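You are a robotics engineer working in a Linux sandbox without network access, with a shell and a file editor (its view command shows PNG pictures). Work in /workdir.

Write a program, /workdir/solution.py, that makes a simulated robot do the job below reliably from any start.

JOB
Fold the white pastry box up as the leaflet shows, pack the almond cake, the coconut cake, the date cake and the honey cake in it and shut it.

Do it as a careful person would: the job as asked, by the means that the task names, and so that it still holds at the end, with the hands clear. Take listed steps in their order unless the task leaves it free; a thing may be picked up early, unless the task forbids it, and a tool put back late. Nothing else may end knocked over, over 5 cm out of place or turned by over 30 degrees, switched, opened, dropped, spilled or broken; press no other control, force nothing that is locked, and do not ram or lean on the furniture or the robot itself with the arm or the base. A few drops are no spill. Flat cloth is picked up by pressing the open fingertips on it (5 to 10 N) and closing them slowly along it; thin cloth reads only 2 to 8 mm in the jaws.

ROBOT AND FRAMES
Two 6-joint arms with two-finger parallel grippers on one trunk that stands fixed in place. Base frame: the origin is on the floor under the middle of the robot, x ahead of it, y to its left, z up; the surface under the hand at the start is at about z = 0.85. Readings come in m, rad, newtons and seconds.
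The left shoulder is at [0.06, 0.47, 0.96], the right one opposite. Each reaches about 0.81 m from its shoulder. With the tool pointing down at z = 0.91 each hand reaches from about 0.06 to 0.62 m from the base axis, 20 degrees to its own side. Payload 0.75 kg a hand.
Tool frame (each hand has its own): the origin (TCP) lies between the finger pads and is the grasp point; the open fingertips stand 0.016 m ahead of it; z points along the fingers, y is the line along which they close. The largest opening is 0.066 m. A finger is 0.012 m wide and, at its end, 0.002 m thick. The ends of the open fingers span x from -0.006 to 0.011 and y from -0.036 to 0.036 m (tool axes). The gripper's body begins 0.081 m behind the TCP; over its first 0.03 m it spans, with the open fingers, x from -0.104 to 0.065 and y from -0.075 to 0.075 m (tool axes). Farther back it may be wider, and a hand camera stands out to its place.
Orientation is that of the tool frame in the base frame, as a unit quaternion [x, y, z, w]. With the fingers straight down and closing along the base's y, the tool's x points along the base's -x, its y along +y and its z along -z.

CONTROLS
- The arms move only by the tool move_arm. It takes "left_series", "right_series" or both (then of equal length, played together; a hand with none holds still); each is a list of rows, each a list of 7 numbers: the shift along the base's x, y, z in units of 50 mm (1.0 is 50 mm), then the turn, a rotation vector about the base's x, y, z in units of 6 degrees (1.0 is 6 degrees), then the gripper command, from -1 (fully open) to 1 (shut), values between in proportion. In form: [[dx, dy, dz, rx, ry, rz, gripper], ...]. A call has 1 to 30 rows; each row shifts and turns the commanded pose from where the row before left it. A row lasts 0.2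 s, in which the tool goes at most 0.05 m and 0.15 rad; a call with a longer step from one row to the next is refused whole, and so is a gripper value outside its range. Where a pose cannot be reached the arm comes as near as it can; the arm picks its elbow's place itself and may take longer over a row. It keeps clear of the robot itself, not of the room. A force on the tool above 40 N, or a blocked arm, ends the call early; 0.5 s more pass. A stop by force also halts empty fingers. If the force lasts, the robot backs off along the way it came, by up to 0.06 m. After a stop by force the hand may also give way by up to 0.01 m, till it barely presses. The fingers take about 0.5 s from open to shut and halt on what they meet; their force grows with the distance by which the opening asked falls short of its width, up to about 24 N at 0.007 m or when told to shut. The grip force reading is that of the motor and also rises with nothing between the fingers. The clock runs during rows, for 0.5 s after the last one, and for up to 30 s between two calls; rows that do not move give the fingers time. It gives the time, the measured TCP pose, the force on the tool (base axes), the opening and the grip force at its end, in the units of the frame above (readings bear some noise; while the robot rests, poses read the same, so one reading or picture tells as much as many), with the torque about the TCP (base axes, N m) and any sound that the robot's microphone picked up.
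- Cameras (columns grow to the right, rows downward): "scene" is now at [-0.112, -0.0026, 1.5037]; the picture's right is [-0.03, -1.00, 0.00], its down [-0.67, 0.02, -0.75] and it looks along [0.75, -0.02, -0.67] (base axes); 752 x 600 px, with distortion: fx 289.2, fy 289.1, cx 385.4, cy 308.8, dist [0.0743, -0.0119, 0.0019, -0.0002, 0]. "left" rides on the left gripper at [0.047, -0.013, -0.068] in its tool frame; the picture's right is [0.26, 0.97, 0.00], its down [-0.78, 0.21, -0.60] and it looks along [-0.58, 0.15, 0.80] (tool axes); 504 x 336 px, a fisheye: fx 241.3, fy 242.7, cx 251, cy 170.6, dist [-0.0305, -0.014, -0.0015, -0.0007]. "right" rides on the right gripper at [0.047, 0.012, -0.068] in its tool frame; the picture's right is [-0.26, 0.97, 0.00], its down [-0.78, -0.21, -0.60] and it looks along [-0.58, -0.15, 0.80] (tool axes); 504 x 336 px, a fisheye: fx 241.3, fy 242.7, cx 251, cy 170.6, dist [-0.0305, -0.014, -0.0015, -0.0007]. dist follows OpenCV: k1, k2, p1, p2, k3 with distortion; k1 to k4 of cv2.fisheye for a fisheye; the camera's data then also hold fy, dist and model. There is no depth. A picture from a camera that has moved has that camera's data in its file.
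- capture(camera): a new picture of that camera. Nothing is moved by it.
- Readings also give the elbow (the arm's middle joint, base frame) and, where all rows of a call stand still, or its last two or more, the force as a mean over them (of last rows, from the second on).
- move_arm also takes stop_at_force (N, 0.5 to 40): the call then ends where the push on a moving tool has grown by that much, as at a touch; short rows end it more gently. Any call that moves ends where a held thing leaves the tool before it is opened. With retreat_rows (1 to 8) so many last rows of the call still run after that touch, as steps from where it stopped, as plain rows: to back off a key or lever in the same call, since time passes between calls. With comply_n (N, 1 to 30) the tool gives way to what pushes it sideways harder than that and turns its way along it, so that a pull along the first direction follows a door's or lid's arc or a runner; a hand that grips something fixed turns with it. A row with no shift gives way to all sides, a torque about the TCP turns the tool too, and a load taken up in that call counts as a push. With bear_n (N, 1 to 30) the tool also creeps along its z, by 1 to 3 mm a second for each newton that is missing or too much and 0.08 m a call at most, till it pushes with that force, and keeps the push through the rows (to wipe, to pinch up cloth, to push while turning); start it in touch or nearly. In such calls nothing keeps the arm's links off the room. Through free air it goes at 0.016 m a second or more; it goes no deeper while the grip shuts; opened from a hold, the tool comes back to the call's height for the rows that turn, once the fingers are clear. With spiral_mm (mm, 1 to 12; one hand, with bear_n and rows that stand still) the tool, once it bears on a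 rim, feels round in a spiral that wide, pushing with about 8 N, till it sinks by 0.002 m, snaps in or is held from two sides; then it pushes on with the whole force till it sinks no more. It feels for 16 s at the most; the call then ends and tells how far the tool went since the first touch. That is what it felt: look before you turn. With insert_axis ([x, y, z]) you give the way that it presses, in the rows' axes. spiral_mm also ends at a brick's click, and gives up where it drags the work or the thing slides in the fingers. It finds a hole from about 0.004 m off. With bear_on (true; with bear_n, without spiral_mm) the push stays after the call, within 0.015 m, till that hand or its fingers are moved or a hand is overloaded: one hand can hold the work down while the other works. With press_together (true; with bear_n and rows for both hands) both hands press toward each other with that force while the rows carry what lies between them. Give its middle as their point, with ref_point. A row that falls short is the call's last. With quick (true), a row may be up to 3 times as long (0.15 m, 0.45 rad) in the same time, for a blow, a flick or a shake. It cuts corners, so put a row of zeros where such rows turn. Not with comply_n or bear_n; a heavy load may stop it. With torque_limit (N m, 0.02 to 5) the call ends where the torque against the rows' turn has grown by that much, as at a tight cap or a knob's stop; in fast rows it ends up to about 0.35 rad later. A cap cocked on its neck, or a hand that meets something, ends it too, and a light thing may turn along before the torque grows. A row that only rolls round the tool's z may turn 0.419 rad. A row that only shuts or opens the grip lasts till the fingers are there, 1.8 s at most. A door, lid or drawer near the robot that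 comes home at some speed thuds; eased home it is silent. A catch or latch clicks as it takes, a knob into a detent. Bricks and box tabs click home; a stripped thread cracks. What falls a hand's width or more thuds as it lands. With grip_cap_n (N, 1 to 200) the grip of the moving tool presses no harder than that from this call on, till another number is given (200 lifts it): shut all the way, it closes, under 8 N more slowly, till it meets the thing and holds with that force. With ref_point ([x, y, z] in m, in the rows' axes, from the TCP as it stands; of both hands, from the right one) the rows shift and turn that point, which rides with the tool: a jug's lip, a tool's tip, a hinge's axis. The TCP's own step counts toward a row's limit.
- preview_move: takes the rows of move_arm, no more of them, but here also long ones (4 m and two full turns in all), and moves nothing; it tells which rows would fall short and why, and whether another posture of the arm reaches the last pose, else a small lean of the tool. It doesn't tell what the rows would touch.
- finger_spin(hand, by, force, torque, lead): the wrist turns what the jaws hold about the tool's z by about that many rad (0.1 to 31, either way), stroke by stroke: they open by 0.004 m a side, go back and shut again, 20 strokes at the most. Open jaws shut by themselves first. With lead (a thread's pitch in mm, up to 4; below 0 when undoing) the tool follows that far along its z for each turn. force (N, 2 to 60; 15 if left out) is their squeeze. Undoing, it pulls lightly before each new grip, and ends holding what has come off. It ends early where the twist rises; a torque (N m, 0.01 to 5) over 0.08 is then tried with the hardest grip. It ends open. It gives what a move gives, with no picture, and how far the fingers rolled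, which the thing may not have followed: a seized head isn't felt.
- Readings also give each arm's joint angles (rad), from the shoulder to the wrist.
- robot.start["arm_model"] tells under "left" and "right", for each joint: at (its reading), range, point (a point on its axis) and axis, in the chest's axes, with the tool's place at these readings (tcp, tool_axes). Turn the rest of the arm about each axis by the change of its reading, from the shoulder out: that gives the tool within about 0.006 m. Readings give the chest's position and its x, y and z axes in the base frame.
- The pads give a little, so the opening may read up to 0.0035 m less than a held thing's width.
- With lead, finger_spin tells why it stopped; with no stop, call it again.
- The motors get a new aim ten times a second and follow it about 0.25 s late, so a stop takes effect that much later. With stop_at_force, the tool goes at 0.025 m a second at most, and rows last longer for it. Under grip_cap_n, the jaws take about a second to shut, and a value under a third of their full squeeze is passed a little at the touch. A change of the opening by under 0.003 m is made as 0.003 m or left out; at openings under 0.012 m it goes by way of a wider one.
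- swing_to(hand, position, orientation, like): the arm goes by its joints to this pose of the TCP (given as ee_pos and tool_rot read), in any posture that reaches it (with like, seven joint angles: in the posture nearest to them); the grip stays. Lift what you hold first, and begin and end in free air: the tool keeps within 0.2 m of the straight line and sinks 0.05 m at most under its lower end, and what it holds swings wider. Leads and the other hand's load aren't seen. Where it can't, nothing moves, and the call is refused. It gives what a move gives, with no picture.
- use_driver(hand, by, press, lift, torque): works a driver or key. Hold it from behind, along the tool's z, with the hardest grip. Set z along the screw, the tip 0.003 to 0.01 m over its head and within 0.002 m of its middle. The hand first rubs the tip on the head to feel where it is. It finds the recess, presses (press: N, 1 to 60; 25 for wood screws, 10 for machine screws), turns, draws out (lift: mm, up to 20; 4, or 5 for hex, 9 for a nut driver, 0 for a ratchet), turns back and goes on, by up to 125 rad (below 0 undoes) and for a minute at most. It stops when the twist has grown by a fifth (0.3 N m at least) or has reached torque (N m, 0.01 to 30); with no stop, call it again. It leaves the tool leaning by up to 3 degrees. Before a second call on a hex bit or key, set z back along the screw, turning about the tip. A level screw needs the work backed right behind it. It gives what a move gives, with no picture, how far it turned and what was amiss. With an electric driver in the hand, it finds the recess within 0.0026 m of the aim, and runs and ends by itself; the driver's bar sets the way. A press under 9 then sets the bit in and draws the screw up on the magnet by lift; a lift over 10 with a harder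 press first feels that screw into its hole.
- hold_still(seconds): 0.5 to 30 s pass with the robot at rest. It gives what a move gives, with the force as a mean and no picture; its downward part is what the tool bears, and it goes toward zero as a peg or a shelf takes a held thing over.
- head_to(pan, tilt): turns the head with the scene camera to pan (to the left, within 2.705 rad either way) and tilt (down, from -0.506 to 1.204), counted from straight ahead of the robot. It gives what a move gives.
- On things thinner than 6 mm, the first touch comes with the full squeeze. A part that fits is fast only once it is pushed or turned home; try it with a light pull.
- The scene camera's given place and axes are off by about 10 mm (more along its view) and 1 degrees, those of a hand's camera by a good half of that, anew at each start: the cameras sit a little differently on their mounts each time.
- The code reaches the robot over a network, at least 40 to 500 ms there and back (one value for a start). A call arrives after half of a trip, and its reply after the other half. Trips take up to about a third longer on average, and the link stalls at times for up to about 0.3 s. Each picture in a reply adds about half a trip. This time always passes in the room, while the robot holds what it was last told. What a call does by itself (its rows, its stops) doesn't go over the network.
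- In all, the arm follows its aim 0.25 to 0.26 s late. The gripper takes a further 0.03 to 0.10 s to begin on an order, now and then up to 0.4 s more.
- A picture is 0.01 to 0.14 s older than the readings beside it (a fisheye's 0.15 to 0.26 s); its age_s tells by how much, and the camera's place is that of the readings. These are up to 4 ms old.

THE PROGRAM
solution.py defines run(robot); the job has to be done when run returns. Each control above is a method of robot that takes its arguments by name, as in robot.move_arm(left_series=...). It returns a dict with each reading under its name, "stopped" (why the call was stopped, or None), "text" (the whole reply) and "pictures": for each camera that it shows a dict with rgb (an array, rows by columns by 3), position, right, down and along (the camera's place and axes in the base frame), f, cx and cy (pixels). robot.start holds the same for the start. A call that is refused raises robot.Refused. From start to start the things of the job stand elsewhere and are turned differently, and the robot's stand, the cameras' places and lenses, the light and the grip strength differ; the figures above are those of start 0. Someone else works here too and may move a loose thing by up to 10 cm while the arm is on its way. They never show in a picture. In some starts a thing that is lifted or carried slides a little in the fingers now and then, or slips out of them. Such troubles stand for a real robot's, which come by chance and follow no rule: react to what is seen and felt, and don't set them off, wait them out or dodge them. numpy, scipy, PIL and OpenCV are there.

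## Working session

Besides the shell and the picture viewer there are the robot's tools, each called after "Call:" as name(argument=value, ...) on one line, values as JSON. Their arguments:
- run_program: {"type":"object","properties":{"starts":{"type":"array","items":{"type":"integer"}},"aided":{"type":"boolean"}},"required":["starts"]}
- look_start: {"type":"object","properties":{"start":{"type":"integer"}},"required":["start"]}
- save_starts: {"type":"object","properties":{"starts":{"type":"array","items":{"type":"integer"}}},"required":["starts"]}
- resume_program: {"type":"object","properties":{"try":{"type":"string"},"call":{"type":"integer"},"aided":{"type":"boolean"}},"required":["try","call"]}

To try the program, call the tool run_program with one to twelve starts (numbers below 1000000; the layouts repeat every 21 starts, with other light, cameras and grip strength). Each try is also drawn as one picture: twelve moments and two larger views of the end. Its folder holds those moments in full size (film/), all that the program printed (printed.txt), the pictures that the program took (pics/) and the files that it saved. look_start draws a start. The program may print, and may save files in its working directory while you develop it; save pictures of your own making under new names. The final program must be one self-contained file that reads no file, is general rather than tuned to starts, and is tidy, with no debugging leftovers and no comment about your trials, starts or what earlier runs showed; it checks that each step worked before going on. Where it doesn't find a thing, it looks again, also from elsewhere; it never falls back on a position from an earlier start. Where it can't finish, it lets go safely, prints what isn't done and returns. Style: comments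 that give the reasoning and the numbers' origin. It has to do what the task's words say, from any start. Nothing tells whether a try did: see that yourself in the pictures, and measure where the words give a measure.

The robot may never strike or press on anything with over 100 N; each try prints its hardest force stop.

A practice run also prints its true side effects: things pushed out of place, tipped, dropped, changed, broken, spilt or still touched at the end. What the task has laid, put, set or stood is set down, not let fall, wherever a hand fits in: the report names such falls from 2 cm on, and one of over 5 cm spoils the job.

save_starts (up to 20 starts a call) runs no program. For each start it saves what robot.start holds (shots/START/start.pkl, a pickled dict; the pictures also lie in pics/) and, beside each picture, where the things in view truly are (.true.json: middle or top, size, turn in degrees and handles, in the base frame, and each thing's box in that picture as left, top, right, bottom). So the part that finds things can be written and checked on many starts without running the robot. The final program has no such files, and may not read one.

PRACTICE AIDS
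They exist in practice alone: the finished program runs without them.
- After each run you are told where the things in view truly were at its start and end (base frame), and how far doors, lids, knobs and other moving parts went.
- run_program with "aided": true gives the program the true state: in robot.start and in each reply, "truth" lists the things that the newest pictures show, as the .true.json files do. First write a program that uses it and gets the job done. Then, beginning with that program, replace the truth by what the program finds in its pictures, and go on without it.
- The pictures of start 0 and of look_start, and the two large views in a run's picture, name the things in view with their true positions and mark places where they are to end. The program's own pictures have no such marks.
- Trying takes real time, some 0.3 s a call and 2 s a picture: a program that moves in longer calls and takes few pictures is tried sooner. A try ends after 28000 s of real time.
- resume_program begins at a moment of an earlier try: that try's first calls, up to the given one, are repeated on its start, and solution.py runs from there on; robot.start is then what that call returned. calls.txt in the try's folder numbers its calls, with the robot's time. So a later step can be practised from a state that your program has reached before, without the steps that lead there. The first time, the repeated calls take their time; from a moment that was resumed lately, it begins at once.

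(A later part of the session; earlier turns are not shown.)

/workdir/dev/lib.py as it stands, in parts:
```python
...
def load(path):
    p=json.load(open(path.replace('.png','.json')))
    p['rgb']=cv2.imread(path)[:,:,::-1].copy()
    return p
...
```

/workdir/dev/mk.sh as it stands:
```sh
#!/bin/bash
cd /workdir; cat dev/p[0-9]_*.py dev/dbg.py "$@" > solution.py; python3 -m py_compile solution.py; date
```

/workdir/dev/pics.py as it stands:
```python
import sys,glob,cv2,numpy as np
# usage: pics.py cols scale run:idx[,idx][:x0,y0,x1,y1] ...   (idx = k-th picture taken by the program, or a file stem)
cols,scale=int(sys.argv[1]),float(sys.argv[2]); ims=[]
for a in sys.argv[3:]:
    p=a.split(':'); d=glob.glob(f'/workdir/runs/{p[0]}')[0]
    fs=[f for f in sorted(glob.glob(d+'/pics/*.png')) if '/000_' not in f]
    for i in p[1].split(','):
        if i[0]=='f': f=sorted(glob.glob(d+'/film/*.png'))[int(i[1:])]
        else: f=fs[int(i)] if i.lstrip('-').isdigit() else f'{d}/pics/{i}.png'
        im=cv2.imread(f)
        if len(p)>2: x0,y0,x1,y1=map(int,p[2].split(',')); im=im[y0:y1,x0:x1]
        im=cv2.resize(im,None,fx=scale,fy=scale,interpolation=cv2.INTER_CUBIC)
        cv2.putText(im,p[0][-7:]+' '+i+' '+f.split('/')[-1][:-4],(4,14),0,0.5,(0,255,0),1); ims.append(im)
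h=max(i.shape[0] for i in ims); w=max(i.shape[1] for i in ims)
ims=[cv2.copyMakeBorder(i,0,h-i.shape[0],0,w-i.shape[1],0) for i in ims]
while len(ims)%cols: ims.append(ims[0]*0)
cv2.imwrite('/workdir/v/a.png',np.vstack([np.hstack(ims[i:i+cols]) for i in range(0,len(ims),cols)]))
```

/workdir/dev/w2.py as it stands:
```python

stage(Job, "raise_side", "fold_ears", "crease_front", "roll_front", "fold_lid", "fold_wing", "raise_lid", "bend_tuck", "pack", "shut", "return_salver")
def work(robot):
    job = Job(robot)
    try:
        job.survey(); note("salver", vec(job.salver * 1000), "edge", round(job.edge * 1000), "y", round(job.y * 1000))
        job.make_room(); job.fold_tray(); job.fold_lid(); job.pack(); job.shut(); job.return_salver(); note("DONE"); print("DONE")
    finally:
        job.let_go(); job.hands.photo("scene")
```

Call:
run_program(starts=[85,86,88,89,90,97])

```text
start 85: the program ran to its end; ended at 625 s after 314 calls; force stops 0; side effects: none; picture: runs/071_start85/film.png
truly, at the start (base frame, m): white pastry box middle [0.398, 0.069, 0.851], turned -99.0 degrees; almond cake middle [0.426, -0.297, 0.864], turned 99.0 degrees; white pastry box inside top [0.4, 0.069, 0.853], turned -99.0 degrees; coconut cake middle [0.358, -0.248, 0.864], turned 9.0 degrees; date cake middle [0.377, -0.365, 0.863], turned 9.0 degrees; honey cake middle [0.309, -0.316, 0.863], turned 99.0 degrees; box leaflet middle [0.523, 0.516, 0.983], turned -96.0 degrees; cake salver middle [0.367, -0.307, 0.853], turned 54.0 degrees; orange half middle [0.595, -0.425, 0.868], turned 83.0 degrees; white pastry box left front ear middle [0.315, 0.193, 0.851], turned to -0.0 degrees (shut 90.0, open 0.0); white pastry box left side middle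 [0.416, 0.177, 0.851], turned to 0.0 degrees (shut 90.0, open 0.0); white pastry box right side middle [0.38, -0.039, 0.851], turned to 0.0 degrees (shut 90.0, open 0.0); orange half middle [0.593, -0.509, 0.868], turned 85.0 degrees; white pastry box right back ear middle [0.478, -0.054, 0.851], turned to 0.0 degrees (shut 90.0, open 0.0); orange middle [0.551, -0.601, 0.886]; white pastry box right front ear middle [0.28, -0.022, 0.851], turned to -0.0 degrees (shut 90.0, open 0.0)
truly, at the end (base frame, m): white pastry box middle [0.322, 0.036, 0.851], turned -92.0 degrees; white pastry box inside top [0.324, 0.036, 0.853], turned -92.0 degrees; white pastry box wall top middle [0.249, 0.038, 0.897], turned to 87.5 degrees (shut 90.0, open 0.0); white pastry box lid flap middle [0.257, 0.038, 0.876], turned to 86.1 degrees (shut 90.0, open 0.0); white pastry box front wall middle [0.246, 0.038, 0.874], turned to 89.3 degrees (shut 90.0, open 0.0); white pastry box inner wall middle [0.253, 0.038, 0.875], turned to 91.5 degrees (shut 90.0, open 0.0); white pastry box lid middle [0.33, 0.036, 0.895], turned to 93.5 degrees (shut 90.0, open 0.0); white pastry box right back ear middle [0.394, -0.028, 0.874], turned to 89.4 degrees (shut 90.0, open 0.0); white pastry box left side middle [0.325, 0.122, 0.874], turned to 89.8 degrees (shut 90.0, open 0.0); white pastry box right lid wing middle [0.325, -0.044, 0.878], turned to 97.9 degrees (shut 90.0, open 0.0); white pastry box right side middle [0.32, -0.051, 0.874], turned to 89.5 degrees (shut 90.0, open 0.0); white pastry box back wall middle [0.4, 0.034, 0.874], turned to 87.3 degrees (shut 90.0, open 0.0); cake salver middle [0.382, -0.306, 0.853], turned 52.0 degrees; orange half middle [0.595, -0.425, 0.868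], turned 83.0 degrees; orange half middle [0.68, -0.425, 0.868], turned 88.0 degrees; olive pitter plunger middle [0.85, 0.06, 1.023], slid to -0.0 (shut 0.0, open 0.044)
truly, parts that move: white pastry box left front ear turns from 90 (shut) to 0 (open) degrees: -0 at the start, -78.9 to 172 on the way, 89.6 at the end; white pastry box left side turns from 90 (shut) to 0 (open) degrees: 0 at the start, 0 to 161.2 on the way, 89.8 at the end; white pastry box right side turns from 90 (shut) to 0 (open) degrees: 0 at the start, 0 to 161.4 on the way, 89.5 at the end; white pastry box right back ear turns from 90 (shut) to 0 (open) degrees: 0 at the start, -78.9 to 172 on the way, 89.4 at the end; white pastry box right front ear turns from 90 (shut) to 0 (open) degrees: -0 at the start, -78.9 to 172 on the way, 89.6 at the end; white pastry box front wall turns from 90 (shut) to 0 (open) degrees: -0 at the start, -0 to 90.6 on the way, 89.3 at the end; white pastry box wall top turns from 90 (shut) to 0 (open) degrees: -0 at the start, -0 to 89.8 on the way, 87.5 at the end; white pastry box inner wall turns from 90 (shut) to 0 (open) degrees: -0 at the start, -0 to 132.2 on the way, 91.5 at the end
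The box is folded, packed and shut.

start 86: the program ran to its end; ended at 591 s after 246 calls; force stops 0; side effects: none; picture: runs/071_start86/film.png
truly, at the start (base frame, m): white pastry box middle [0.351, 0.103, 0.851], turned -96.0 degrees; almond cake middle [0.447, -0.295, 0.864], turned 31.0 degrees; white pastry box inside top [0.353, 0.103, 0.853], turned -96.0 degrees; coconut cake middle [0.467, -0.214, 0.864], turned -59.0 degrees; date cake middle [0.365, -0.275, 0.863], turned -59.0 degrees; honey cake middle [0.386, -0.193, 0.863], turned 31.0 degrees; white pastry box right front ear middle [0.238, 0.006, 0.851], turned to -0.0 degrees (shut 90.0, open 0.0); white pastry box front wall middle [0.253, 0.114, 0.851], turned to -0.0 degrees (shut 90.0, open 0.0); white pastry box right side middle [0.34, -0.005, 0.851], turned to 0.0 degrees (shut 90.0, open 0.0); white pastry box wall top middle [0.227, 0.117, 0.851], turned to -0.0 degrees (shut 90.0, open 0.0); white pastry box inner wall middle [0.202, 0.12, 0.851], turned to -0.0 degrees (shut 90.0, open 0.0); white pastry box right back ear middle [0.438, -0.016, 0.851], turned to 0.0 degrees (shut 90.0, open 0.0); white pastry box back wall middle [0.45, 0.093, 0.851], turned to -0.0 degrees (shut 90.0, open 0.0); white pastry box left front ear middle [0.262, 0.223, 0.851], turned to -0.0 degrees (shut 90.0, open 0.0); white pastry box left side middle [0.363, 0.212, 0.851], turned to 0.0 degrees (shut 90.0, open 0.0); cake salver middle [0.416, -0.244, 0.853], turned -14.0 degrees
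truly, at the end (base frame, m): white pastry box inside top [0.325, 0.037, 0.853], turned -91.0 degrees; white pastry box wall top middle [0.25, 0.039, 0.896], turned to 90.7 degrees (shut 90.0, open 0.0); white pastry box lid flap middle [0.258, 0.039, 0.878], turned to 86.6 degrees (shut 90.0, open 0.0); white pastry box front wall middle [0.247, 0.039, 0.874], turned to 89.4 degrees (shut 90.0, open 0.0); white pastry box inner wall middle [0.254, 0.039, 0.874], turned to 88.4 degrees (shut 90.0, open 0.0); white pastry box lid middle [0.331, 0.037, 0.896], turned to 92.9 degrees (shut 90.0, open 0.0); white pastry box left side middle [0.326, 0.123, 0.874], turned to 90.0 degrees (shut 90.0, open 0.0); cake salver middle [0.426, -0.238, 0.853], turned -14.0 degrees; white pastry box right lid wing middle [0.326, -0.043, 0.879], turned to 98.4 degrees (shut 90.0, open 0.0); white pastry box right side middle [0.321, -0.049, 0.874], turned to 90.5 degrees (shut 90.0, open 0.0); white pastry box back wall middle [0.401, 0.035, 0.874], turned to 87.3 degrees (shut 90.0, open 0.0); orange half middle [0.595, -0.375, 0.868], turned 83.0 degrees; orange half middle [0.593, -0.459, 0.868], turned 85.0 degrees; orange middle [0.551, -0.551, 0.886]; orange half middle [0.68, -0.375, 0.868], turned 88.0 degrees; orange half middle [0.678, -0.46, 0.868], turned 82.0 degrees
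truly, parts that move: white pastry box right front ear turns from 90 (shut) to 0 (open) degrees: -0 at the start, -78.9 to 172 on the way, 89.6 at the end; white pastry box front wall turns from 90 (shut) to 0 (open) degrees: -0 at the start, -0 to 90.6 on the way, 89.4 at the end; white pastry box right side turns from 90 (shut) to 0 (open) degrees: 0 at the start, 0 to 161.4 on the way, 90.5 at the end; white pastry box wall top turns from 90 (shut) to 0 (open) degrees: -0 at the start, -0 to 91.2 on the way, 90.7 at the end; white pastry box inner wall turns from 90 (shut) to 0 (open) degrees: -0 at the start, -0 to 133.6 on the way, 88.4 at the end; white pastry box right back ear turns from 90 (shut) to 0 (open) degrees: 0 at the start, -78.9 to 172 on the way, 89.4 at the end; white pastry box back wall turns from 90 (shut) to 0 (open) degrees: -0 at the start, -2.3 to 90.6 on the way, 87.3 at the end; white pastry box left front ear turns from 90 (shut) to 0 (open) degrees: -0 at the start, -78.9 to 172 on the way, 89.6 at the end
The box is folded, packed and shut.

start 88: the program ran to its end; ended at 480 s after 246 calls; force stops 0; side effects: none; picture: runs/071_start88/film.png
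truly, at the start (base frame, m): white pastry box middle [0.396, 0.298, 0.851], turned -87.0 degrees; almond cake middle [0.548, 0.016, 0.864], turned 140.0 degrees; white pastry box inside top [0.398, 0.299, 0.853], turned -87.0 degrees; coconut cake middle [0.464, 0.008, 0.864], turned 50.0 degrees; date cake middle [0.555, -0.068, 0.863], turned 50.0 degrees; honey cake middle [0.472, -0.075, 0.863], turned 140.0 degrees; white pastry box right side middle [0.402, 0.189, 0.851], turned to 0.0 degrees (shut 90.0, open 0.0); white pastry box right front ear middle [0.3, 0.184, 0.851], turned to -0.0 degrees (shut 90.0, open 0.0); white pastry box front wall middle [0.297, 0.293, 0.851], turned to -0.0 degrees (shut 90.0, open 0.0); white pastry box wall top middle [0.271, 0.292, 0.851], turned to -0.0 degrees (shut 90.0, open 0.0); white pastry box inner wall middle [0.246, 0.29, 0.851], turned to 0.0 degrees (shut 90.0, open 0.0); white pastry box right back ear middle [0.5, 0.195, 0.851], turned to 0.0 degrees (shut 90.0, open 0.0); white pastry box back wall middle [0.495, 0.304, 0.851], turned to -0.0 degrees (shut 90.0, open 0.0); white pastry box left side middle [0.39, 0.407, 0.851], turned to 0.0 degrees (shut 90.0, open 0.0); white pastry box left front ear middle [0.289, 0.402, 0.851], turned to -0.0 degrees (shut 90.0, open 0.0); white pastry box left back ear middle [0.489, 0.412, 0.851], turned to 0.0 degrees (shut 90.0, open 0.0)
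truly, at the end (base frame, m): white pastry box middle [0.323, 0.1, 0.851], turned -94.0 degrees; white pastry box wall top middle [0.249, 0.104, 0.897], turned to 86.6 degrees (shut 90.0, open 0.0); white pastry box lid flap middle [0.257, 0.104, 0.877], turned to 86.3 degrees (shut 90.0, open 0.0); white pastry box front wall middle [0.246, 0.105, 0.874], turned to 89.4 degrees (shut 90.0, open 0.0); white pastry box lid middle [0.33, 0.099, 0.896], turned to 93.3 degrees (shut 90.0, open 0.0); white pastry box left side middle [0.328, 0.186, 0.874], turned to 89.5 degrees (shut 90.0, open 0.0); cake salver middle [0.517, -0.027, 0.853], turned 91.0 degrees; white pastry box right lid wing middle [0.322, 0.02, 0.879], turned to 97.9 degrees (shut 90.0, open 0.0); white pastry box right side middle [0.317, 0.014, 0.874], turned to 90.6 degrees (shut 90.0, open 0.0); white pastry box back wall middle [0.4, 0.095, 0.874], turned to 87.3 degrees (shut 90.0, open 0.0); orange half middle [0.595, -0.225, 0.868], turned 83.0 degrees; orange half middle [0.68, -0.225, 0.868], turned 88.0 degrees; orange half middle [0.593, -0.309, 0.868], turned 85.0 degrees; orange half middle [0.678, -0.31, 0.868], turned 82.0 degrees; orange middle [0.551, -0.401, 0.886]
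truly, parts that move: white pastry box right side turns from 90 (shut) to 0 (open) degrees: 0 at the start, 0 to 160.8 on the way, 90.6 at the end; white pastry box right front ear turns from 90 (shut) to 0 (open) degrees: -0 at the start, -78.4 to 172 on the way, 89.6 at the end; white pastry box front wall turns from 90 (shut) to 0 (open) degrees: -0 at the start, -0 to 90.6 on the way, 89.4 at the end; white pastry box wall top turns from 90 (shut) to 0 (open) degrees: -0 at the start, -0 to 88.3 on the way, 86.6 at the end; white pastry box inner wall turns from 90 (shut) to 0 (open) degrees: 0 at the start, 0 to 131.7 on the way, 92.5 at the end; white pastry box right back ear turns from 90 (shut) to 0 (open) degrees: 0 at the start, -78.4 to 172 on the way, 89.4 at the end; white pastry box back wall turns from 90 (shut) to 0 (open) degrees: -0 at the start, -2.3 to 90.5 on the way, 87.3 at the end; white pastry box left side turns from 90 (shut) to 0 (open) degrees: 0 at the start, 0 to 161.2 on the way, 89.5 at the end
The box is folded, packed and shut.

start 89: the program ran to its end; ended at 506 s after 240 calls; force stops 0; side effects: none; picture: runs/071_start89/film.png
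truly, at the start (base frame, m): white pastry box middle [0.388, 0.184, 0.851], turned -86.0 degrees; almond cake middle [0.419, -0.177, 0.864], turned 136.0 degrees; white pastry box inside top [0.39, 0.185, 0.853], turned -86.0 degrees; coconut cake middle [0.335, -0.179, 0.864], turned 46.0 degrees; date cake middle [0.42, -0.261, 0.863], turned 46.0 degrees; honey cake middle [0.336, -0.263, 0.863], turned 136.0 degrees; white pastry box right front ear middle [0.294, 0.069, 0.851], turned to -0.0 degrees (shut 90.0, open 0.0); white pastry box right side middle [0.396, 0.076, 0.851], turned to 0.0 degrees (shut 90.0, open 0.0); white pastry box wall top middle [0.264, 0.176, 0.851], turned to -0.0 degrees (shut 90.0, open 0.0); white pastry box front wall middle [0.289, 0.178, 0.851], turned to -0.0 degrees (shut 90.0, open 0.0); white pastry box inner wall middle [0.238, 0.174, 0.851], turned to -0.0 degrees (shut 90.0, open 0.0); cake salver middle [0.377, -0.22, 0.853], turned 91.0 degrees; white pastry box right back ear middle [0.494, 0.083, 0.851], turned to 0.0 degrees (shut 90.0, open 0.0); white pastry box left front ear middle [0.279, 0.286, 0.851], turned to -0.0 degrees (shut 90.0, open 0.0); white pastry box back wall middle [0.487, 0.191, 0.851], turned to -0.0 degrees (shut 90.0, open 0.0); white pastry box left side middle [0.381, 0.293, 0.851], turned to 0.0 degrees (shut 90.0, open 0.0)
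truly, at the end (base frame, m): white pastry box inside top [0.314, 0.057, 0.853], turned -92.0 degrees; white pastry box wall top middle [0.238, 0.059, 0.897], turned to 86.9 degrees (shut 90.0, open 0.0); white pastry box front wall middle [0.235, 0.06, 0.874], turned to 89.4 degrees (shut 90.0, open 0.0); white pastry box lid flap middle [0.247, 0.059, 0.876], turned to 86.1 degrees (shut 90.0, open 0.0); white pastry box inner wall middle [0.242, 0.059, 0.875], turned to 92.2 degrees (shut 90.0, open 0.0); white pastry box lid middle [0.319, 0.057, 0.895], turned to 93.5 degrees (shut 90.0, open 0.0); white pastry box left lid wing middle [0.319, 0.139, 0.878], turned to 90.5 degrees (shut 90.0, open 0.0); white pastry box left side middle [0.315, 0.144, 0.874], turned to 89.3 degrees (shut 90.0, open 0.0); white pastry box right lid wing middle [0.314, -0.023, 0.878], turned to 97.8 degrees (shut 90.0, open 0.0); white pastry box right side middle [0.309, -0.029, 0.874], turned to 90.7 degrees (shut 90.0, open 0.0); cake salver middle [0.378, -0.22, 0.853], turned 91.0 degrees; white pastry box back wall middle [0.389, 0.054, 0.874], turned to 87.4 degrees (shut 90.0, open 0.0); orange half middle [0.595, -0.325, 0.868], turned 83.0 degrees; orange half middle [0.68, -0.325, 0.868], turned 88.0 degrees; orange half middle [0.593, -0.409, 0.868], turned 85.0 degrees; orange half middle [0.678, -0.41, 0.868], turned 82.0 degrees
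truly, parts that move: white pastry box right front ear turns from 90 (shut) to 0 (open) degrees: -0 at the start, -78.8 to 172 on the way, 89.6 at the end; white pastry box right side turns from 90 (shut) to 0 (open) degrees: 0 at the start, 0 to 161.4 on the way, 90.7 at the end; white pastry box wall top turns from 90 (shut) to 0 (open) degrees: -0 at the start, -0 to 89.1 on the way, 86.9 at the end; white pastry box front wall turns from 90 (shut) to 0 (open) degrees: -0 at the start, -0 to 90.7 on the way, 89.4 at the end; white pastry box inner wall turns from 90 (shut) to 0 (open) degrees: -0 at the start, -0 to 133.2 on the way, 92.2 at the end; white pastry box right back ear turns from 90 (shut) to 0 (open) degrees: 0 at the start, -78.9 to 172 on the way, 89.4 at the end; white pastry box left front ear turns from 90 (shut) to 0 (open) degrees: -0 at the start, -78.9 to 172 on the way, 89.6 at the end; white pastry box back wall turns from 90 (shut) to 0 (open) degrees: -0 at the start, -2.2 to 90.6 on the way, 87.4 at the end
The box is folded, packed and shut.

start 90: the program ran to its end; ended at 554 s after 249 calls; force stops 0; side effects: none; picture: runs/071_start90/film.png
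truly, at the start (base frame, m): white pastry box middle [0.364, 0.218, 0.851], turned -98.0 degrees; almond cake middle [0.342, -0.038, 0.864], turned -154.0 degrees; white pastry box inside top [0.365, 0.218, 0.853], turned -98.0 degrees; coconut cake middle [0.314, -0.117, 0.864], turned 116.0 degrees; date cake middle [0.421, -0.065, 0.863], turned 116.0 degrees; honey cake middle [0.394, -0.145, 0.863], turned -154.0 degrees; cake salver middle [0.368, -0.091, 0.853], turned 161.0 degrees; white pastry box front wall middle [0.266, 0.232, 0.851], turned to -0.0 degrees (shut 90.0, open 0.0); white pastry box wall top middle [0.24, 0.236, 0.851], turned to -0.0 degrees (shut 90.0, open 0.0); white pastry box right front ear middle [0.247, 0.125, 0.851], turned to -0.0 degrees (shut 90.0, open 0.0); white pastry box inner wall middle [0.215, 0.24, 0.851], turned to -0.0 degrees (shut 90.0, open 0.0); white pastry box right side middle [0.348, 0.11, 0.851], turned to 0.0 degrees (shut 90.0, open 0.0); white pastry box left front ear middle [0.279, 0.341, 0.851], turned to 0.0 degrees (shut 90.0, open 0.0); white pastry box left side middle [0.38, 0.326, 0.851], turned to 0.0 degrees (shut 90.0, open 0.0); white pastry box back wall middle [0.462, 0.203, 0.851], turned to -0.0 degrees (shut 90.0, open 0.0); white pastry box right back ear middle [0.445, 0.096, 0.851], turned to 0.0 degrees (shut 90.0, open 0.0)
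truly, at the end (base frame, m): white pastry box inside top [0.323, 0.107, 0.853], turned -91.0 degrees; white pastry box wall top middle [0.248, 0.108, 0.897], turned to 88.7 degrees (shut 90.0, open 0.0); white pastry box front wall middle [0.245, 0.108, 0.874], turned to 89.3 degrees (shut 90.0, open 0.0); white pastry box inner wall middle [0.252, 0.108, 0.875], turned to 90.4 degrees (shut 90.0, open 0.0); white pastry box lid flap middle [0.256, 0.107, 0.872], turned to 84.4 degrees (shut 90.0, open 0.0); white pastry box lid middle [0.329, 0.107, 0.893], turned to 95.2 degrees (shut 90.0, open 0.0); white pastry box left side middle [0.323, 0.193, 0.874], turned to 89.8 degrees (shut 90.0, open 0.0); cake salver middle [0.383, -0.085, 0.853], turned 162.0 degrees; white pastry box right side middle [0.321, 0.021, 0.874], turned to 91.0 degrees (shut 90.0, open 0.0); white pastry box right lid wing middle [0.326, 0.027, 0.876], turned to 98.1 degrees (shut 90.0, open 0.0); white pastry box back wall middle [0.399, 0.106, 0.874], turned to 87.4 degrees (shut 90.0, open 0.0); orange half middle [0.595, -0.275, 0.868], turned 84.0 degrees; orange half middle [0.593, -0.359, 0.868], turned 85.0 degrees; orange half middle [0.68, -0.274, 0.868], turned 88.0 degrees; orange middle [0.551, -0.45, 0.886]
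truly, parts that move: white pastry box front wall turns from 90 (shut) to 0 (open) degrees: -0 at the start, -0 to 90.6 on the way, 89.3 at the end; white pastry box wall top turns from 90 (shut) to 0 (open) degrees: -0 at the start, -0 to 89.8 on the way, 88.7 at the end; white pastry box right front ear turns from 90 (shut) to 0 (open) degrees: -0 at the start, -78.3 to 172 on the way, 89.6 at the end; white pastry box inner wall turns from 90 (shut) to 0 (open) degrees: -0 at the start, -0 to 135.7 on the way, 90.4 at the end; white pastry box right side turns from 90 (shut) to 0 (open) degrees: 0 at the start, 0 to 160.8 on the way, 91 at the end; white pastry box left front ear turns from 90 (shut) to 0 (open) degrees: 0 at the start, -78.9 to 172 on the way, 89.6 at the end; white pastry box left side turns from 90 (shut) to 0 (open) degrees: 0 at the start, 0 to 161.4 on the way, 89.8 at the end; white pastry box back wall turns from 90 (shut) to 0 (open) degrees: -0 at the start, -2.3 to 90.6 on the way, 87.4 at the end
The box is folded, packed and shut.

start 97: the program ran to its end; ended at 547 s after 234 calls; force stops 0; side effects: none; picture: runs/071_start97/film.png
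truly, at the start (base frame, m): white pastry box middle [0.351, 0.066, 0.851], turned -109.0 degrees; almond cake middle [0.397, -0.317, 0.864], turned 16.0 degrees; white pastry box inside top [0.353, 0.066, 0.853], turned -109.0 degrees; coconut cake middle [0.438, -0.244, 0.864], turned -74.0 degrees; date cake middle [0.324, -0.276, 0.863], turned -74.0 degrees; honey cake middle [0.364, -0.203, 0.863], turned 16.0 degrees; white pastry box right side middle [0.315, -0.037, 0.851], turned to 0.0 degrees (shut 90.0, open 0.0); white pastry box right front ear middle [0.219, -0.003, 0.851], turned to -0.0 degrees (shut 90.0, open 0.0); white pastry box front wall middle [0.257, 0.099, 0.851], turned to -0.0 degrees (shut 90.0, open 0.0); white pastry box wall top middle [0.233, 0.107, 0.851], turned to -0.0 degrees (shut 90.0, open 0.0); cake salver middle [0.381, -0.26, 0.853], turned -29.0 degrees; white pastry box inner wall middle [0.209, 0.116, 0.851], turned to -0.0 degrees (shut 90.0, open 0.0); white pastry box right back ear middle [0.408, -0.069, 0.851], turned to 0.0 degrees (shut 90.0, open 0.0); white pastry box back wall middle [0.445, 0.034, 0.851], turned to -0.0 degrees (shut 90.0, open 0.0); white pastry box left side middle [0.387, 0.169, 0.851], turned to 0.0 degrees (shut 90.0, open 0.0); white pastry box left front ear middle [0.291, 0.203, 0.851], turned to 0.0 degrees (shut 90.0, open 0.0)
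truly, at the end (base frame, m): white pastry box inside top [0.327, 0.041, 0.853], turned -90.0 degrees; white pastry box wall top middle [0.251, 0.041, 0.897], turned to 90.2 degrees (shut 90.0, open 0.0); white pastry box lid flap middle [0.26, 0.041, 0.877], turned to 86.4 degrees (shut 90.0, open 0.0); white pastry box front wall middle [0.248, 0.041, 0.874], turned to 89.3 degrees (shut 90.0, open 0.0); white pastry box inner wall middle [0.255, 0.041, 0.874], turned to 88.9 degrees (shut 90.0, open 0.0); white pastry box lid middle [0.332, 0.041, 0.896], turned to 93.2 degrees (shut 90.0, open 0.0); white pastry box left side middle [0.324, 0.128, 0.874], turned to 89.3 degrees (shut 90.0, open 0.0); white pastry box right lid wing middle [0.33, -0.039, 0.879], turned to 97.0 degrees (shut 90.0, open 0.0); white pastry box right side middle [0.325, -0.045, 0.874], turned to 90.5 degrees (shut 90.0, open 0.0); white pastry box back wall middle [0.403, 0.042, 0.874], turned to 87.3 degrees (shut 90.0, open 0.0); cake salver middle [0.38, -0.26, 0.853], turned -29.0 degrees; orange half middle [0.595, -0.425, 0.868], turned 83.0 degrees; orange half middle [0.68, -0.425, 0.868], turned 88.0 degrees; olive pitter plunger middle [0.85, 0.06, 1.023], slid to -0.0 (shut 0.0, open 0.044)
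truly, parts that move: white pastry box right side turns from 90 (shut) to 0 (open) degrees: 0 at the start, 0 to 161.3 on the way, 90.5 at the end; white pastry box right front ear turns from 90 (shut) to 0 (open) degrees: -0 at the start, -78.9 to 172 on the way, 89.6 at the end; white pastry box front wall turns from 90 (shut) to 0 (open) degrees: -0 at the start, -0 to 90.6 on the way, 89.3 at the end; white pastry box wall top turns from 90 (shut) to 0 (open) degrees: -0 at the start, -0 to 91.1 on the way, 90.2 at the end; white pastry box inner wall turns from 90 (shut) to 0 (open) degrees: -0 at the start, -0 to 135.7 on the way, 88.9 at the end; white pastry box right back ear turns from 90 (shut) to 0 (open) degrees: 0 at the start, -78.9 to 172 on the way, 89.8 at the end; white pastry box back wall turns from 90 (shut) to 0 (open) degrees: -0 at the start, -2.2 to 90.6 on the way, 87.3 at the end; white pastry box left side turns from 90 (shut) to 0 (open) degrees: 0 at the start, 0 to 161.1 on the way, 89.3 at the end
The box is folded, packed and shut.
```

```bash
cd /workdir && cat > dev/ends.py <<'E'
import sys,glob,json,cv2,numpy as np
# per run: the left camera's view before the lid is lowered, and its last view of the shut box
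ims=[]
for d in sorted(sum([glob.glob('/workdir/runs/'+a) for a in sys.argv[1:]],[])):
    fs=sorted(f for f in glob.glob(d+'/pics/*_left.png'))
    z=[json.load(open(f[:-4]+'.json'))['position'][2] for f in fs]
    high=[f for f,h in zip(fs,z) if h>1.12]
    for f in (high[-1],fs[-1]):
        im=cv2.resize(cv2.imread(f)[:270,60:440],None,fx=0.9,fy=0.9); cv2.putText(im,d.split('/')[-1]+' '+f.split('/')[-1][:3],(4,14),0,0.5,(0,255,0),1); ims.append(im)
while len(ims)%4: ims.append(ims[0]*0)
cv2.imwrite('/workdir/v/a.png',np.vstack([np.hstack(ims[i:i+4]) for i in range(0,len(ims),4)]))
E
python3 dev/ends.py '071_*'; head -c 600 runs/071_start85/calls.txt | tail -n 5; for s in 85 86 88 89 90 97; do echo $s $(grep -c capture runs/071_start$s/calls.txt) $(cat runs/071_start$s/printed.txt | wc -l); done; ls runs/071_start85/pics | grep png | sed 's/.png//;s/_left/L/;s/_right/R/;s/_scene/S/' | tr '\n' ' '
```

```text
29 52.7 s move_arm
30 54.4 s move_arm
31 55.2 s move_arm
32 56.2 s move_arm
33 58.2 s mov85 77 1
86 55 1
88 55 1
89 54 1
90 55 1
97 52 1
000L 000R 000S 002L 003R 006R 010L 014L 030L 034R 049R 057R 062R 065L 075L 080L 082L 087L 092L 101L 106R 111R 120L 132L 133R 139L 140R 142L 151L 154L 156L 165L 167R 169R 178R 181L 190L 198L 203L 207L 210R 212R 213L 216R 219R 220L 223R 231R 232L 235R 244R 245L 247R 256R 257L 259R 266R 267L 270R 277R 278L 280R 289L 292R 294R 295L 298R 306L 310R 311L 313R 320R 321L 323R 333L 336R 337L 339R 349L 361L 
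```

View /workdir/v/a.png

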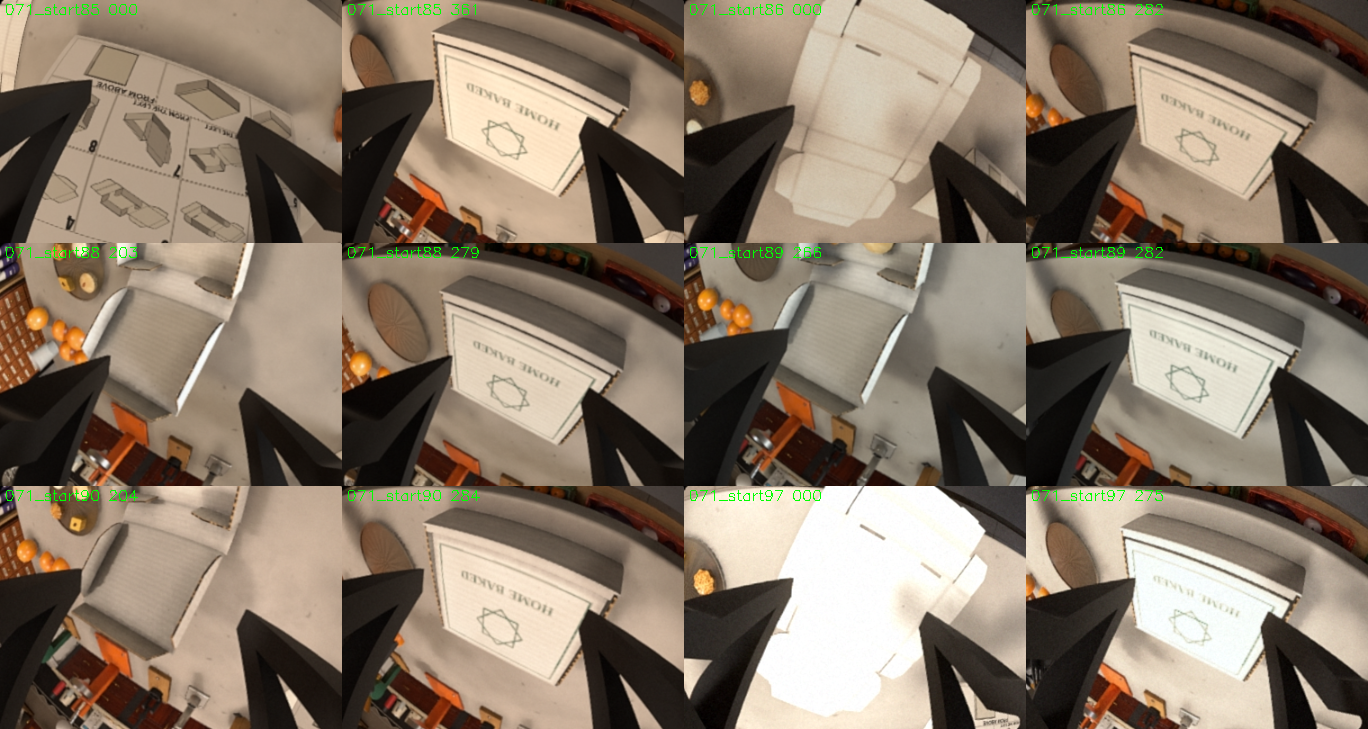

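```bash
cd /workdir && python3 dev/pics.py 4 0.68 071_start85:212_right,216_right,219_right,223_right,231_right,235_right,244_right,247_right,256_right,259_right,266_right,270_right,277_right,280_right,289_left,292_right,294_right,298_right,306_left,310_right,313_right,320_right,323_right,333_left,336_right,339_right,349_left; grep -v "s move_arm$\|capture$" runs/071_start85/calls.txt | head
```

```text
(no output)
```

View /workdir/v/a.png

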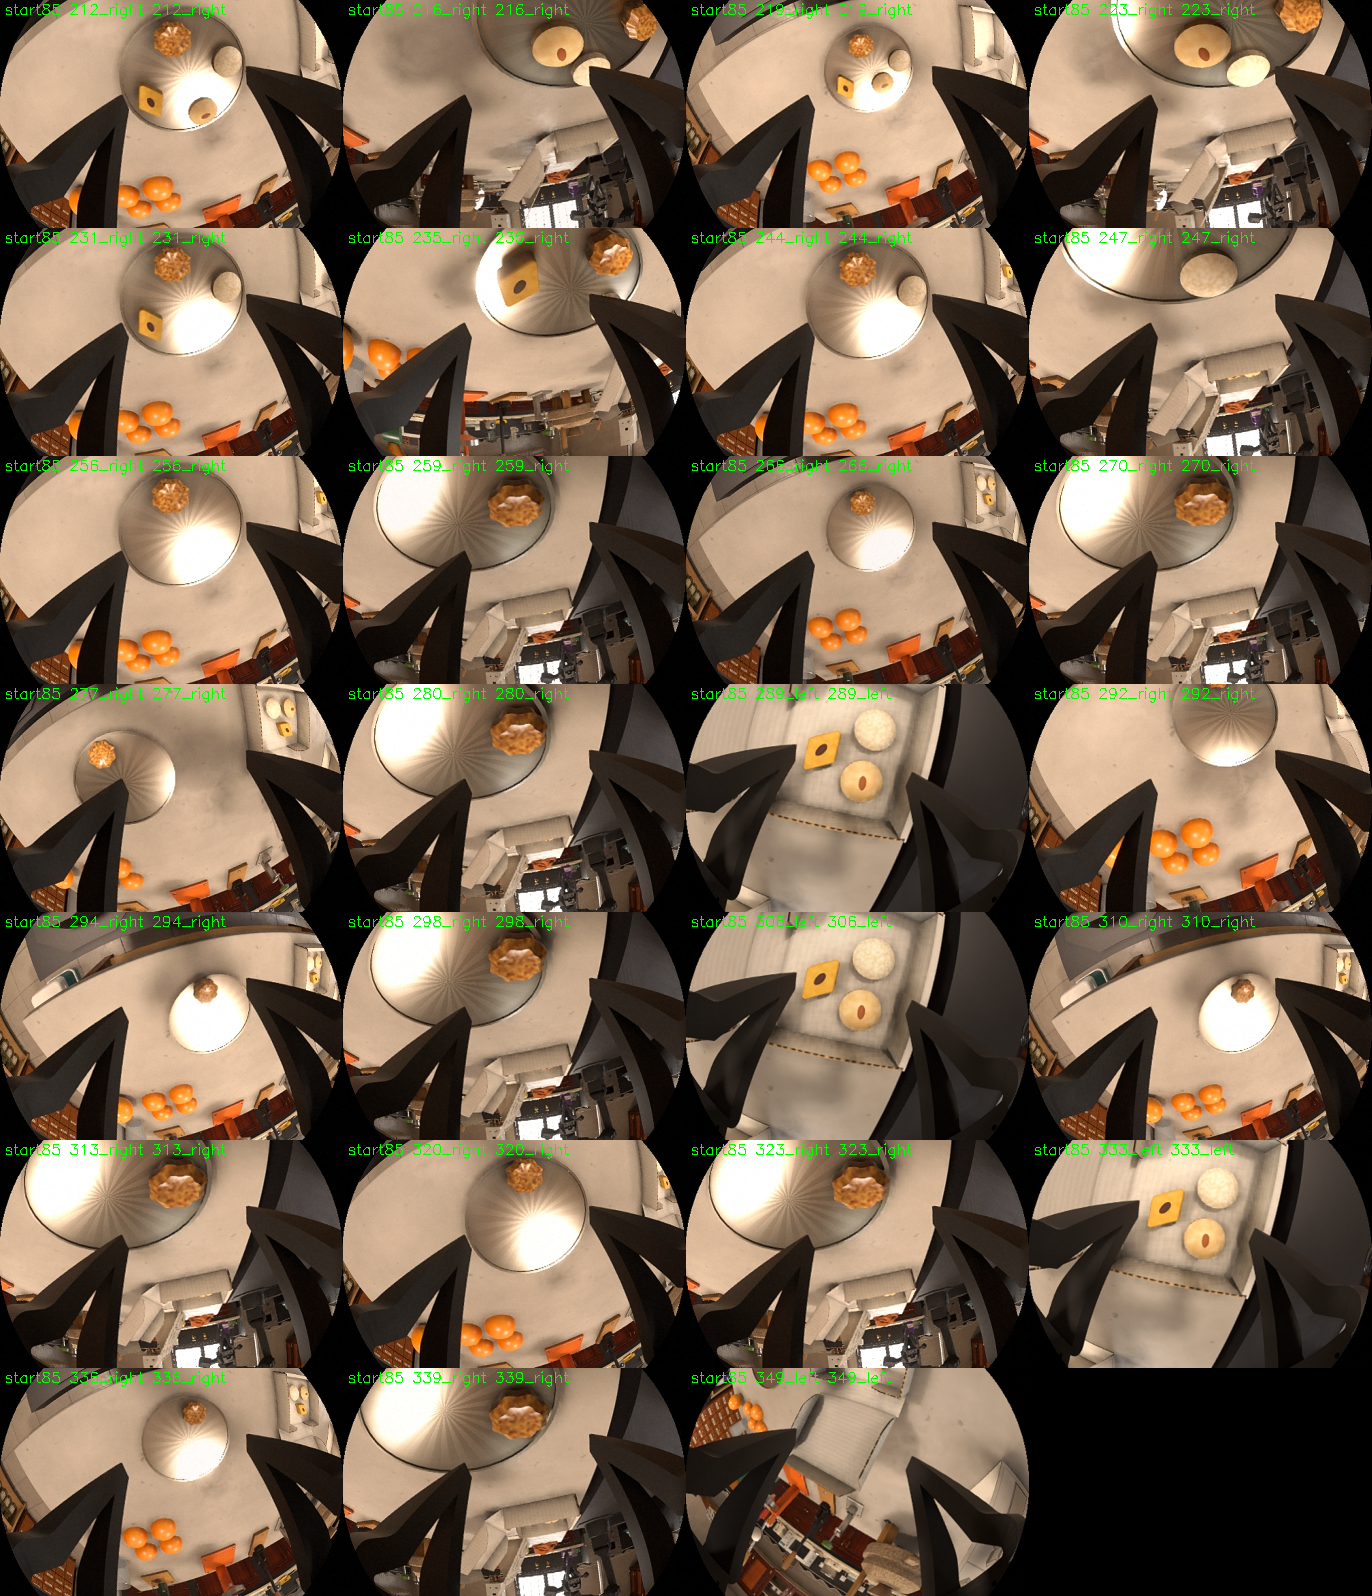

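```bash
cd /workdir && dev/mk.sh dev/w2.py
```

```text
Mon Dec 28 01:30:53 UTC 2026
```

Call:
run_program(starts=[85], aided=true)

```text
start 85: the program ran to its end; ended at 475 s after 245 calls; force stops 0; side effects: none; picture: runs/072_start85/film.png
truly, at the start (base frame, m): white pastry box middle [0.398, 0.069, 0.851], turned -99.0 degrees; almond cake middle [0.426, -0.297, 0.864], turned 99.0 degrees; white pastry box inside top [0.4, 0.069, 0.853], turned -99.0 degrees; coconut cake middle [0.358, -0.248, 0.864], turned 9.0 degrees; date cake middle [0.377, -0.365, 0.863], turned 9.0 degrees; honey cake middle [0.309, -0.316, 0.863], turned 99.0 degrees; box leaflet middle [0.523, 0.516, 0.983], turned -96.0 degrees; cake salver middle [0.367, -0.307, 0.853], turned 54.0 degrees; orange half middle [0.595, -0.425, 0.868], turned 83.0 degrees; white pastry box left front ear middle [0.315, 0.193, 0.851], turned to -0.0 degrees (shut 90.0, open 0.0); white pastry box left side middle [0.416, 0.177, 0.851], turned to 0.0 degrees (shut 90.0, open 0.0); white pastry box right side middle [0.38, -0.039, 0.851], turned to 0.0 degrees (shut 90.0, open 0.0); orange half middle [0.593, -0.509, 0.868], turned 85.0 degrees; white pastry box right back ear middle [0.478, -0.054, 0.851], turned to 0.0 degrees (shut 90.0, open 0.0); orange middle [0.551, -0.601, 0.886]; white pastry box right front ear middle [0.28, -0.022, 0.851], turned to -0.0 degrees (shut 90.0, open 0.0)
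truly, at the end (base frame, m): white pastry box middle [0.322, 0.039, 0.851], turned -92.0 degrees; white pastry box inside top [0.323, 0.038, 0.853], turned -92.0 degrees; white pastry box wall top middle [0.248, 0.041, 0.897], turned to 87.1 degrees (shut 90.0, open 0.0); white pastry box front wall middle [0.245, 0.041, 0.874], turned to 89.3 degrees (shut 90.0, open 0.0); white pastry box inner wall middle [0.252, 0.041, 0.875], turned to 92.0 degrees (shut 90.0, open 0.0); white pastry box lid flap middle [0.256, 0.041, 0.875], turned to 87.3 degrees (shut 90.0, open 0.0); white pastry box lid middle [0.328, 0.038, 0.895], turned to 92.6 degrees (shut 90.0, open 0.0); white pastry box right back ear middle [0.393, -0.026, 0.874], turned to 89.4 degrees (shut 90.0, open 0.0); white pastry box left side middle [0.325, 0.125, 0.874], turned to 89.9 degrees (shut 90.0, open 0.0); white pastry box right lid wing middle [0.322, -0.041, 0.878], turned to 97.9 degrees (shut 90.0, open 0.0); white pastry box right side middle [0.318, -0.048, 0.874], turned to 89.3 degrees (shut 90.0, open 0.0); white pastry box back wall middle [0.399, 0.036, 0.874], turned to 88.5 degrees (shut 90.0, open 0.0); cake salver middle [0.37, -0.307, 0.853], turned 55.0 degrees; orange half middle [0.595, -0.425, 0.868], turned 83.0 degrees; orange half middle [0.68, -0.425, 0.868], turned 88.0 degrees
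truly, parts that move: white pastry box left front ear turns from 90 (shut) to 0 (open) degrees: -0 at the start, -78.9 to 172 on the way, 89.6 at the end; white pastry box left side turns from 90 (shut) to 0 (open) degrees: 0 at the start, 0 to 161 on the way, 89.9 at the end; white pastry box right side turns from 90 (shut) to 0 (open) degrees: 0 at the start, 0 to 160.9 on the way, 89.3 at the end; white pastry box right back ear turns from 90 (shut) to 0 (open) degrees: 0 at the start, -78.7 to 172 on the way, 89.4 at the end; white pastry box right front ear turns from 90 (shut) to 0 (open) degrees: -0 at the start, -78.8 to 172 on the way, 89.6 at the end; white pastry box front wall turns from 90 (shut) to 0 (open) degrees: -0 at the start, -0 to 90.6 on the way, 89.3 at the end; white pastry box wall top turns from 90 (shut) to 0 (open) degrees: -0 at the start, -0 to 88.9 on the way, 87.1 at the end; white pastry box inner wall turns from 90 (shut) to 0 (open) degrees: -0 at the start, -0 to 132.2 on the way, 92 at the end
DONE
```

```bash
cd /workdir && sed -n '/== pack/,/== shut/p' runs/072_start85/out.txt | grep -E "==|cake [0-9]|take_cake:|put_cake|STOP|TROUBLE|DONE" | cut -c1-135 | tail -n 60
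```

```text
== pack call 165
  (176) cake 0.83  almo err 8,2
  (176) cake 0.72 10 date err 3,0 yaw 9.0
  (176) cake 0.74  hone err 5,2
  (176) cake 0.72  coco err 5,4
[178 340s] take_cake:1908 R 352,103,70 off 2,1,-1 F 0,1,2 op 68.2 |   
  (179) cake 0.73  almo err 6,-1
[180 342s] take_cake:1913 R 325,101,10 off -4,0,2 F 0,0,6 op 63.9 |   
[181 345s] take_cake:1915 R 325,100,7 off -3,-1,0 F 0,1,3 op 38.3 | alm=424,-297,864  
[182 349s] put_cake:1937 R -46,-23,31 off 0,-4,-1 F 6,-3,0 op 39.1 | alm=301,72,892  
[183 351s] put_cake:1937 R -50,-21,10 off -4,-2,3 F 0,-1,1 op 39.1 | alm=303,76,872  
[184 352s] put_cake:1947 R -46,-20,5 off -1,-1,-2 F -2,2,2 op 50.6 | alm=303,76,863  
[185 353s] put_cake:1948 R -45,-21,81 off 1,-2,-6 F -2,1,-3 op 50.6 |   
  (187) cake 0.71 10 date err 3,0 yaw 9.0
  (187) cake 0.72  hone err 5,2
  (187) cake 0.70  coco err 6,4
[189 365s] take_cake:1908 R 410,31,71 off -2,-1,0 F 1,4,0 op 68.1 |   
  (190) cake 0.68 5 date err 6,1 yaw 9.0
[191 367s] take_cake:1913 R 391,53,8 off -3,1,1 F 1,0,5 op 54.6 | cak=367,-306,853  
[192 371s] take_cake:1915 R 388,52,8 off -6,0,1 F -1,0,6 op 29.6 | cak=368,-307,853 coc=358,-249,864 dat=373,-361,863 hon=310,-317,863 
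[193 375s] put_cake:1937 R -18,26,30 off 1,-4,-3 F 5,-4,0 op 29.1 | dat=350,43,890  
[194 376s] put_cake:1937 R -24,31,10 off -4,1,2 F 0,1,2 op 29.1 | dat=354,48,870  
[195 378s] put_cake:1947 R -20,28,2 off 0,-2,-6 F -5,3,2 op 40.5 | dat=354,48,862  
[196 379s] put_cake:1948 R -22,28,84 off -2,-2,-5 F 0,-1,-4 op 40.6 | box=325,32,-89 dat=353,48,862  
  (198) cake 0.73  hone err 4,3
  (198) cake 0.71  coco err 6,3
[200 387s] take_cake:1908 R 367,-17,69 off 0,1,-1 F 0,0,2 op 68.2 | hon=379,-301,863  
  (201) cake 0.37  coco err -46,-43
[202 389s] take_cake:1913 R 318,-18,8 off -1,1,0 F 1,0,5 op 65.1 | hon=392,-297,863  
[203 396s] take_cake:1915 R 317,-18,8 off -2,1,0 F 2,-1,7 op 60.0 |   
[204 398s] take_cake:1918 R 317,-18,8 off -2,1,0 F 0,-1,1 op 64.5 | cak=370,-307,853 coc=360,-249,864 hon=393,-297,863  
[205 399s] take_cake:1919 R 317,-19,66 off -2,0,-1 F -1,0,-3 op 64.5 |   
[206 400s] take_cake:1920 R 341,-16,96 off -1,1,-1 F -1,0,-3 op 64.5 |   
  (208) cake 0.83  hone err 5,3
  (208) cake 0.68  coco err 5,4
[210 408s] take_cake:1908 R 345,67,72 off -2,1,1 F -1,1,2 op 68.2 |   
  (211) cake 0.62  hone err 5,-2
[212 410s] take_cake:1913 R 326,66,9 off -2,-1,2 F -1,1,2 op 65.2 |   
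[213 413s] take_cake:1915 R 326,65,8 off -2,-2,0 F 1,1,2 op 38.7 | hon=390,-297,863  
[214 417s] put_cake:1937 R 16,-21,30 off 2,-2,-3 F 4,-3,1 op 38.7 | hon=302,10,889  
[215 418s] put_cake:1937 R 12,-19,9 off -2,0,2 F 0,1,1 op 38.7 | hon=304,15,869  
[216 419s] put_cake:1947 R 13,-19,6 off -1,0,-2 F -3,2,4 op 50.8 | alm=303,75,863 hon=304,15,862  
[217 420s] put_cake:1948 R 15,-20,84 off 0,-1,-4 F 1,0,-4 op 51.1 | box=324,31,-90 alm=302,75,863 dat=352,47,862 hon=302,14,862  
  (219) cake 0.70  coco err 6,3
[221 429s] take_cake:1908 R 300,36,70 off 2,0,0 F -1,1,2 op 68.2 |   
  (222) cake 0.62  coco err 6,0
[223 430s] take_cake:1913 R 274,35,8 off -3,-2,0 F -1,1,3 op 65.2 |   
[224 434s] take_cake:1915 R 273,35,7 off -3,-2,0 F 0,1,2 op 39.5 | coc=358,-248,864  
[225 437s] put_cake:1937 R 39,29,33 off -1,-1,1 F -1,2,2 op 39.5 | coc=351,-15,893  
[226 438s] put_cake:1937 R 40,28,8 off 0,-2,1 F -1,0,2 op 39.5 | coc=349,-15,868  
[227 439s] put_cake:1947 R 41,27,4 off 1,-3,-3 F 5,-4,1 op 50.8 | coc=349,-15,863 rbe=86  
[228 440s] put_cake:1948 R 38,29,87 off -2,-1,-1 F 1,0,-3 op 50.8 | li=21  
== shut call 229
```

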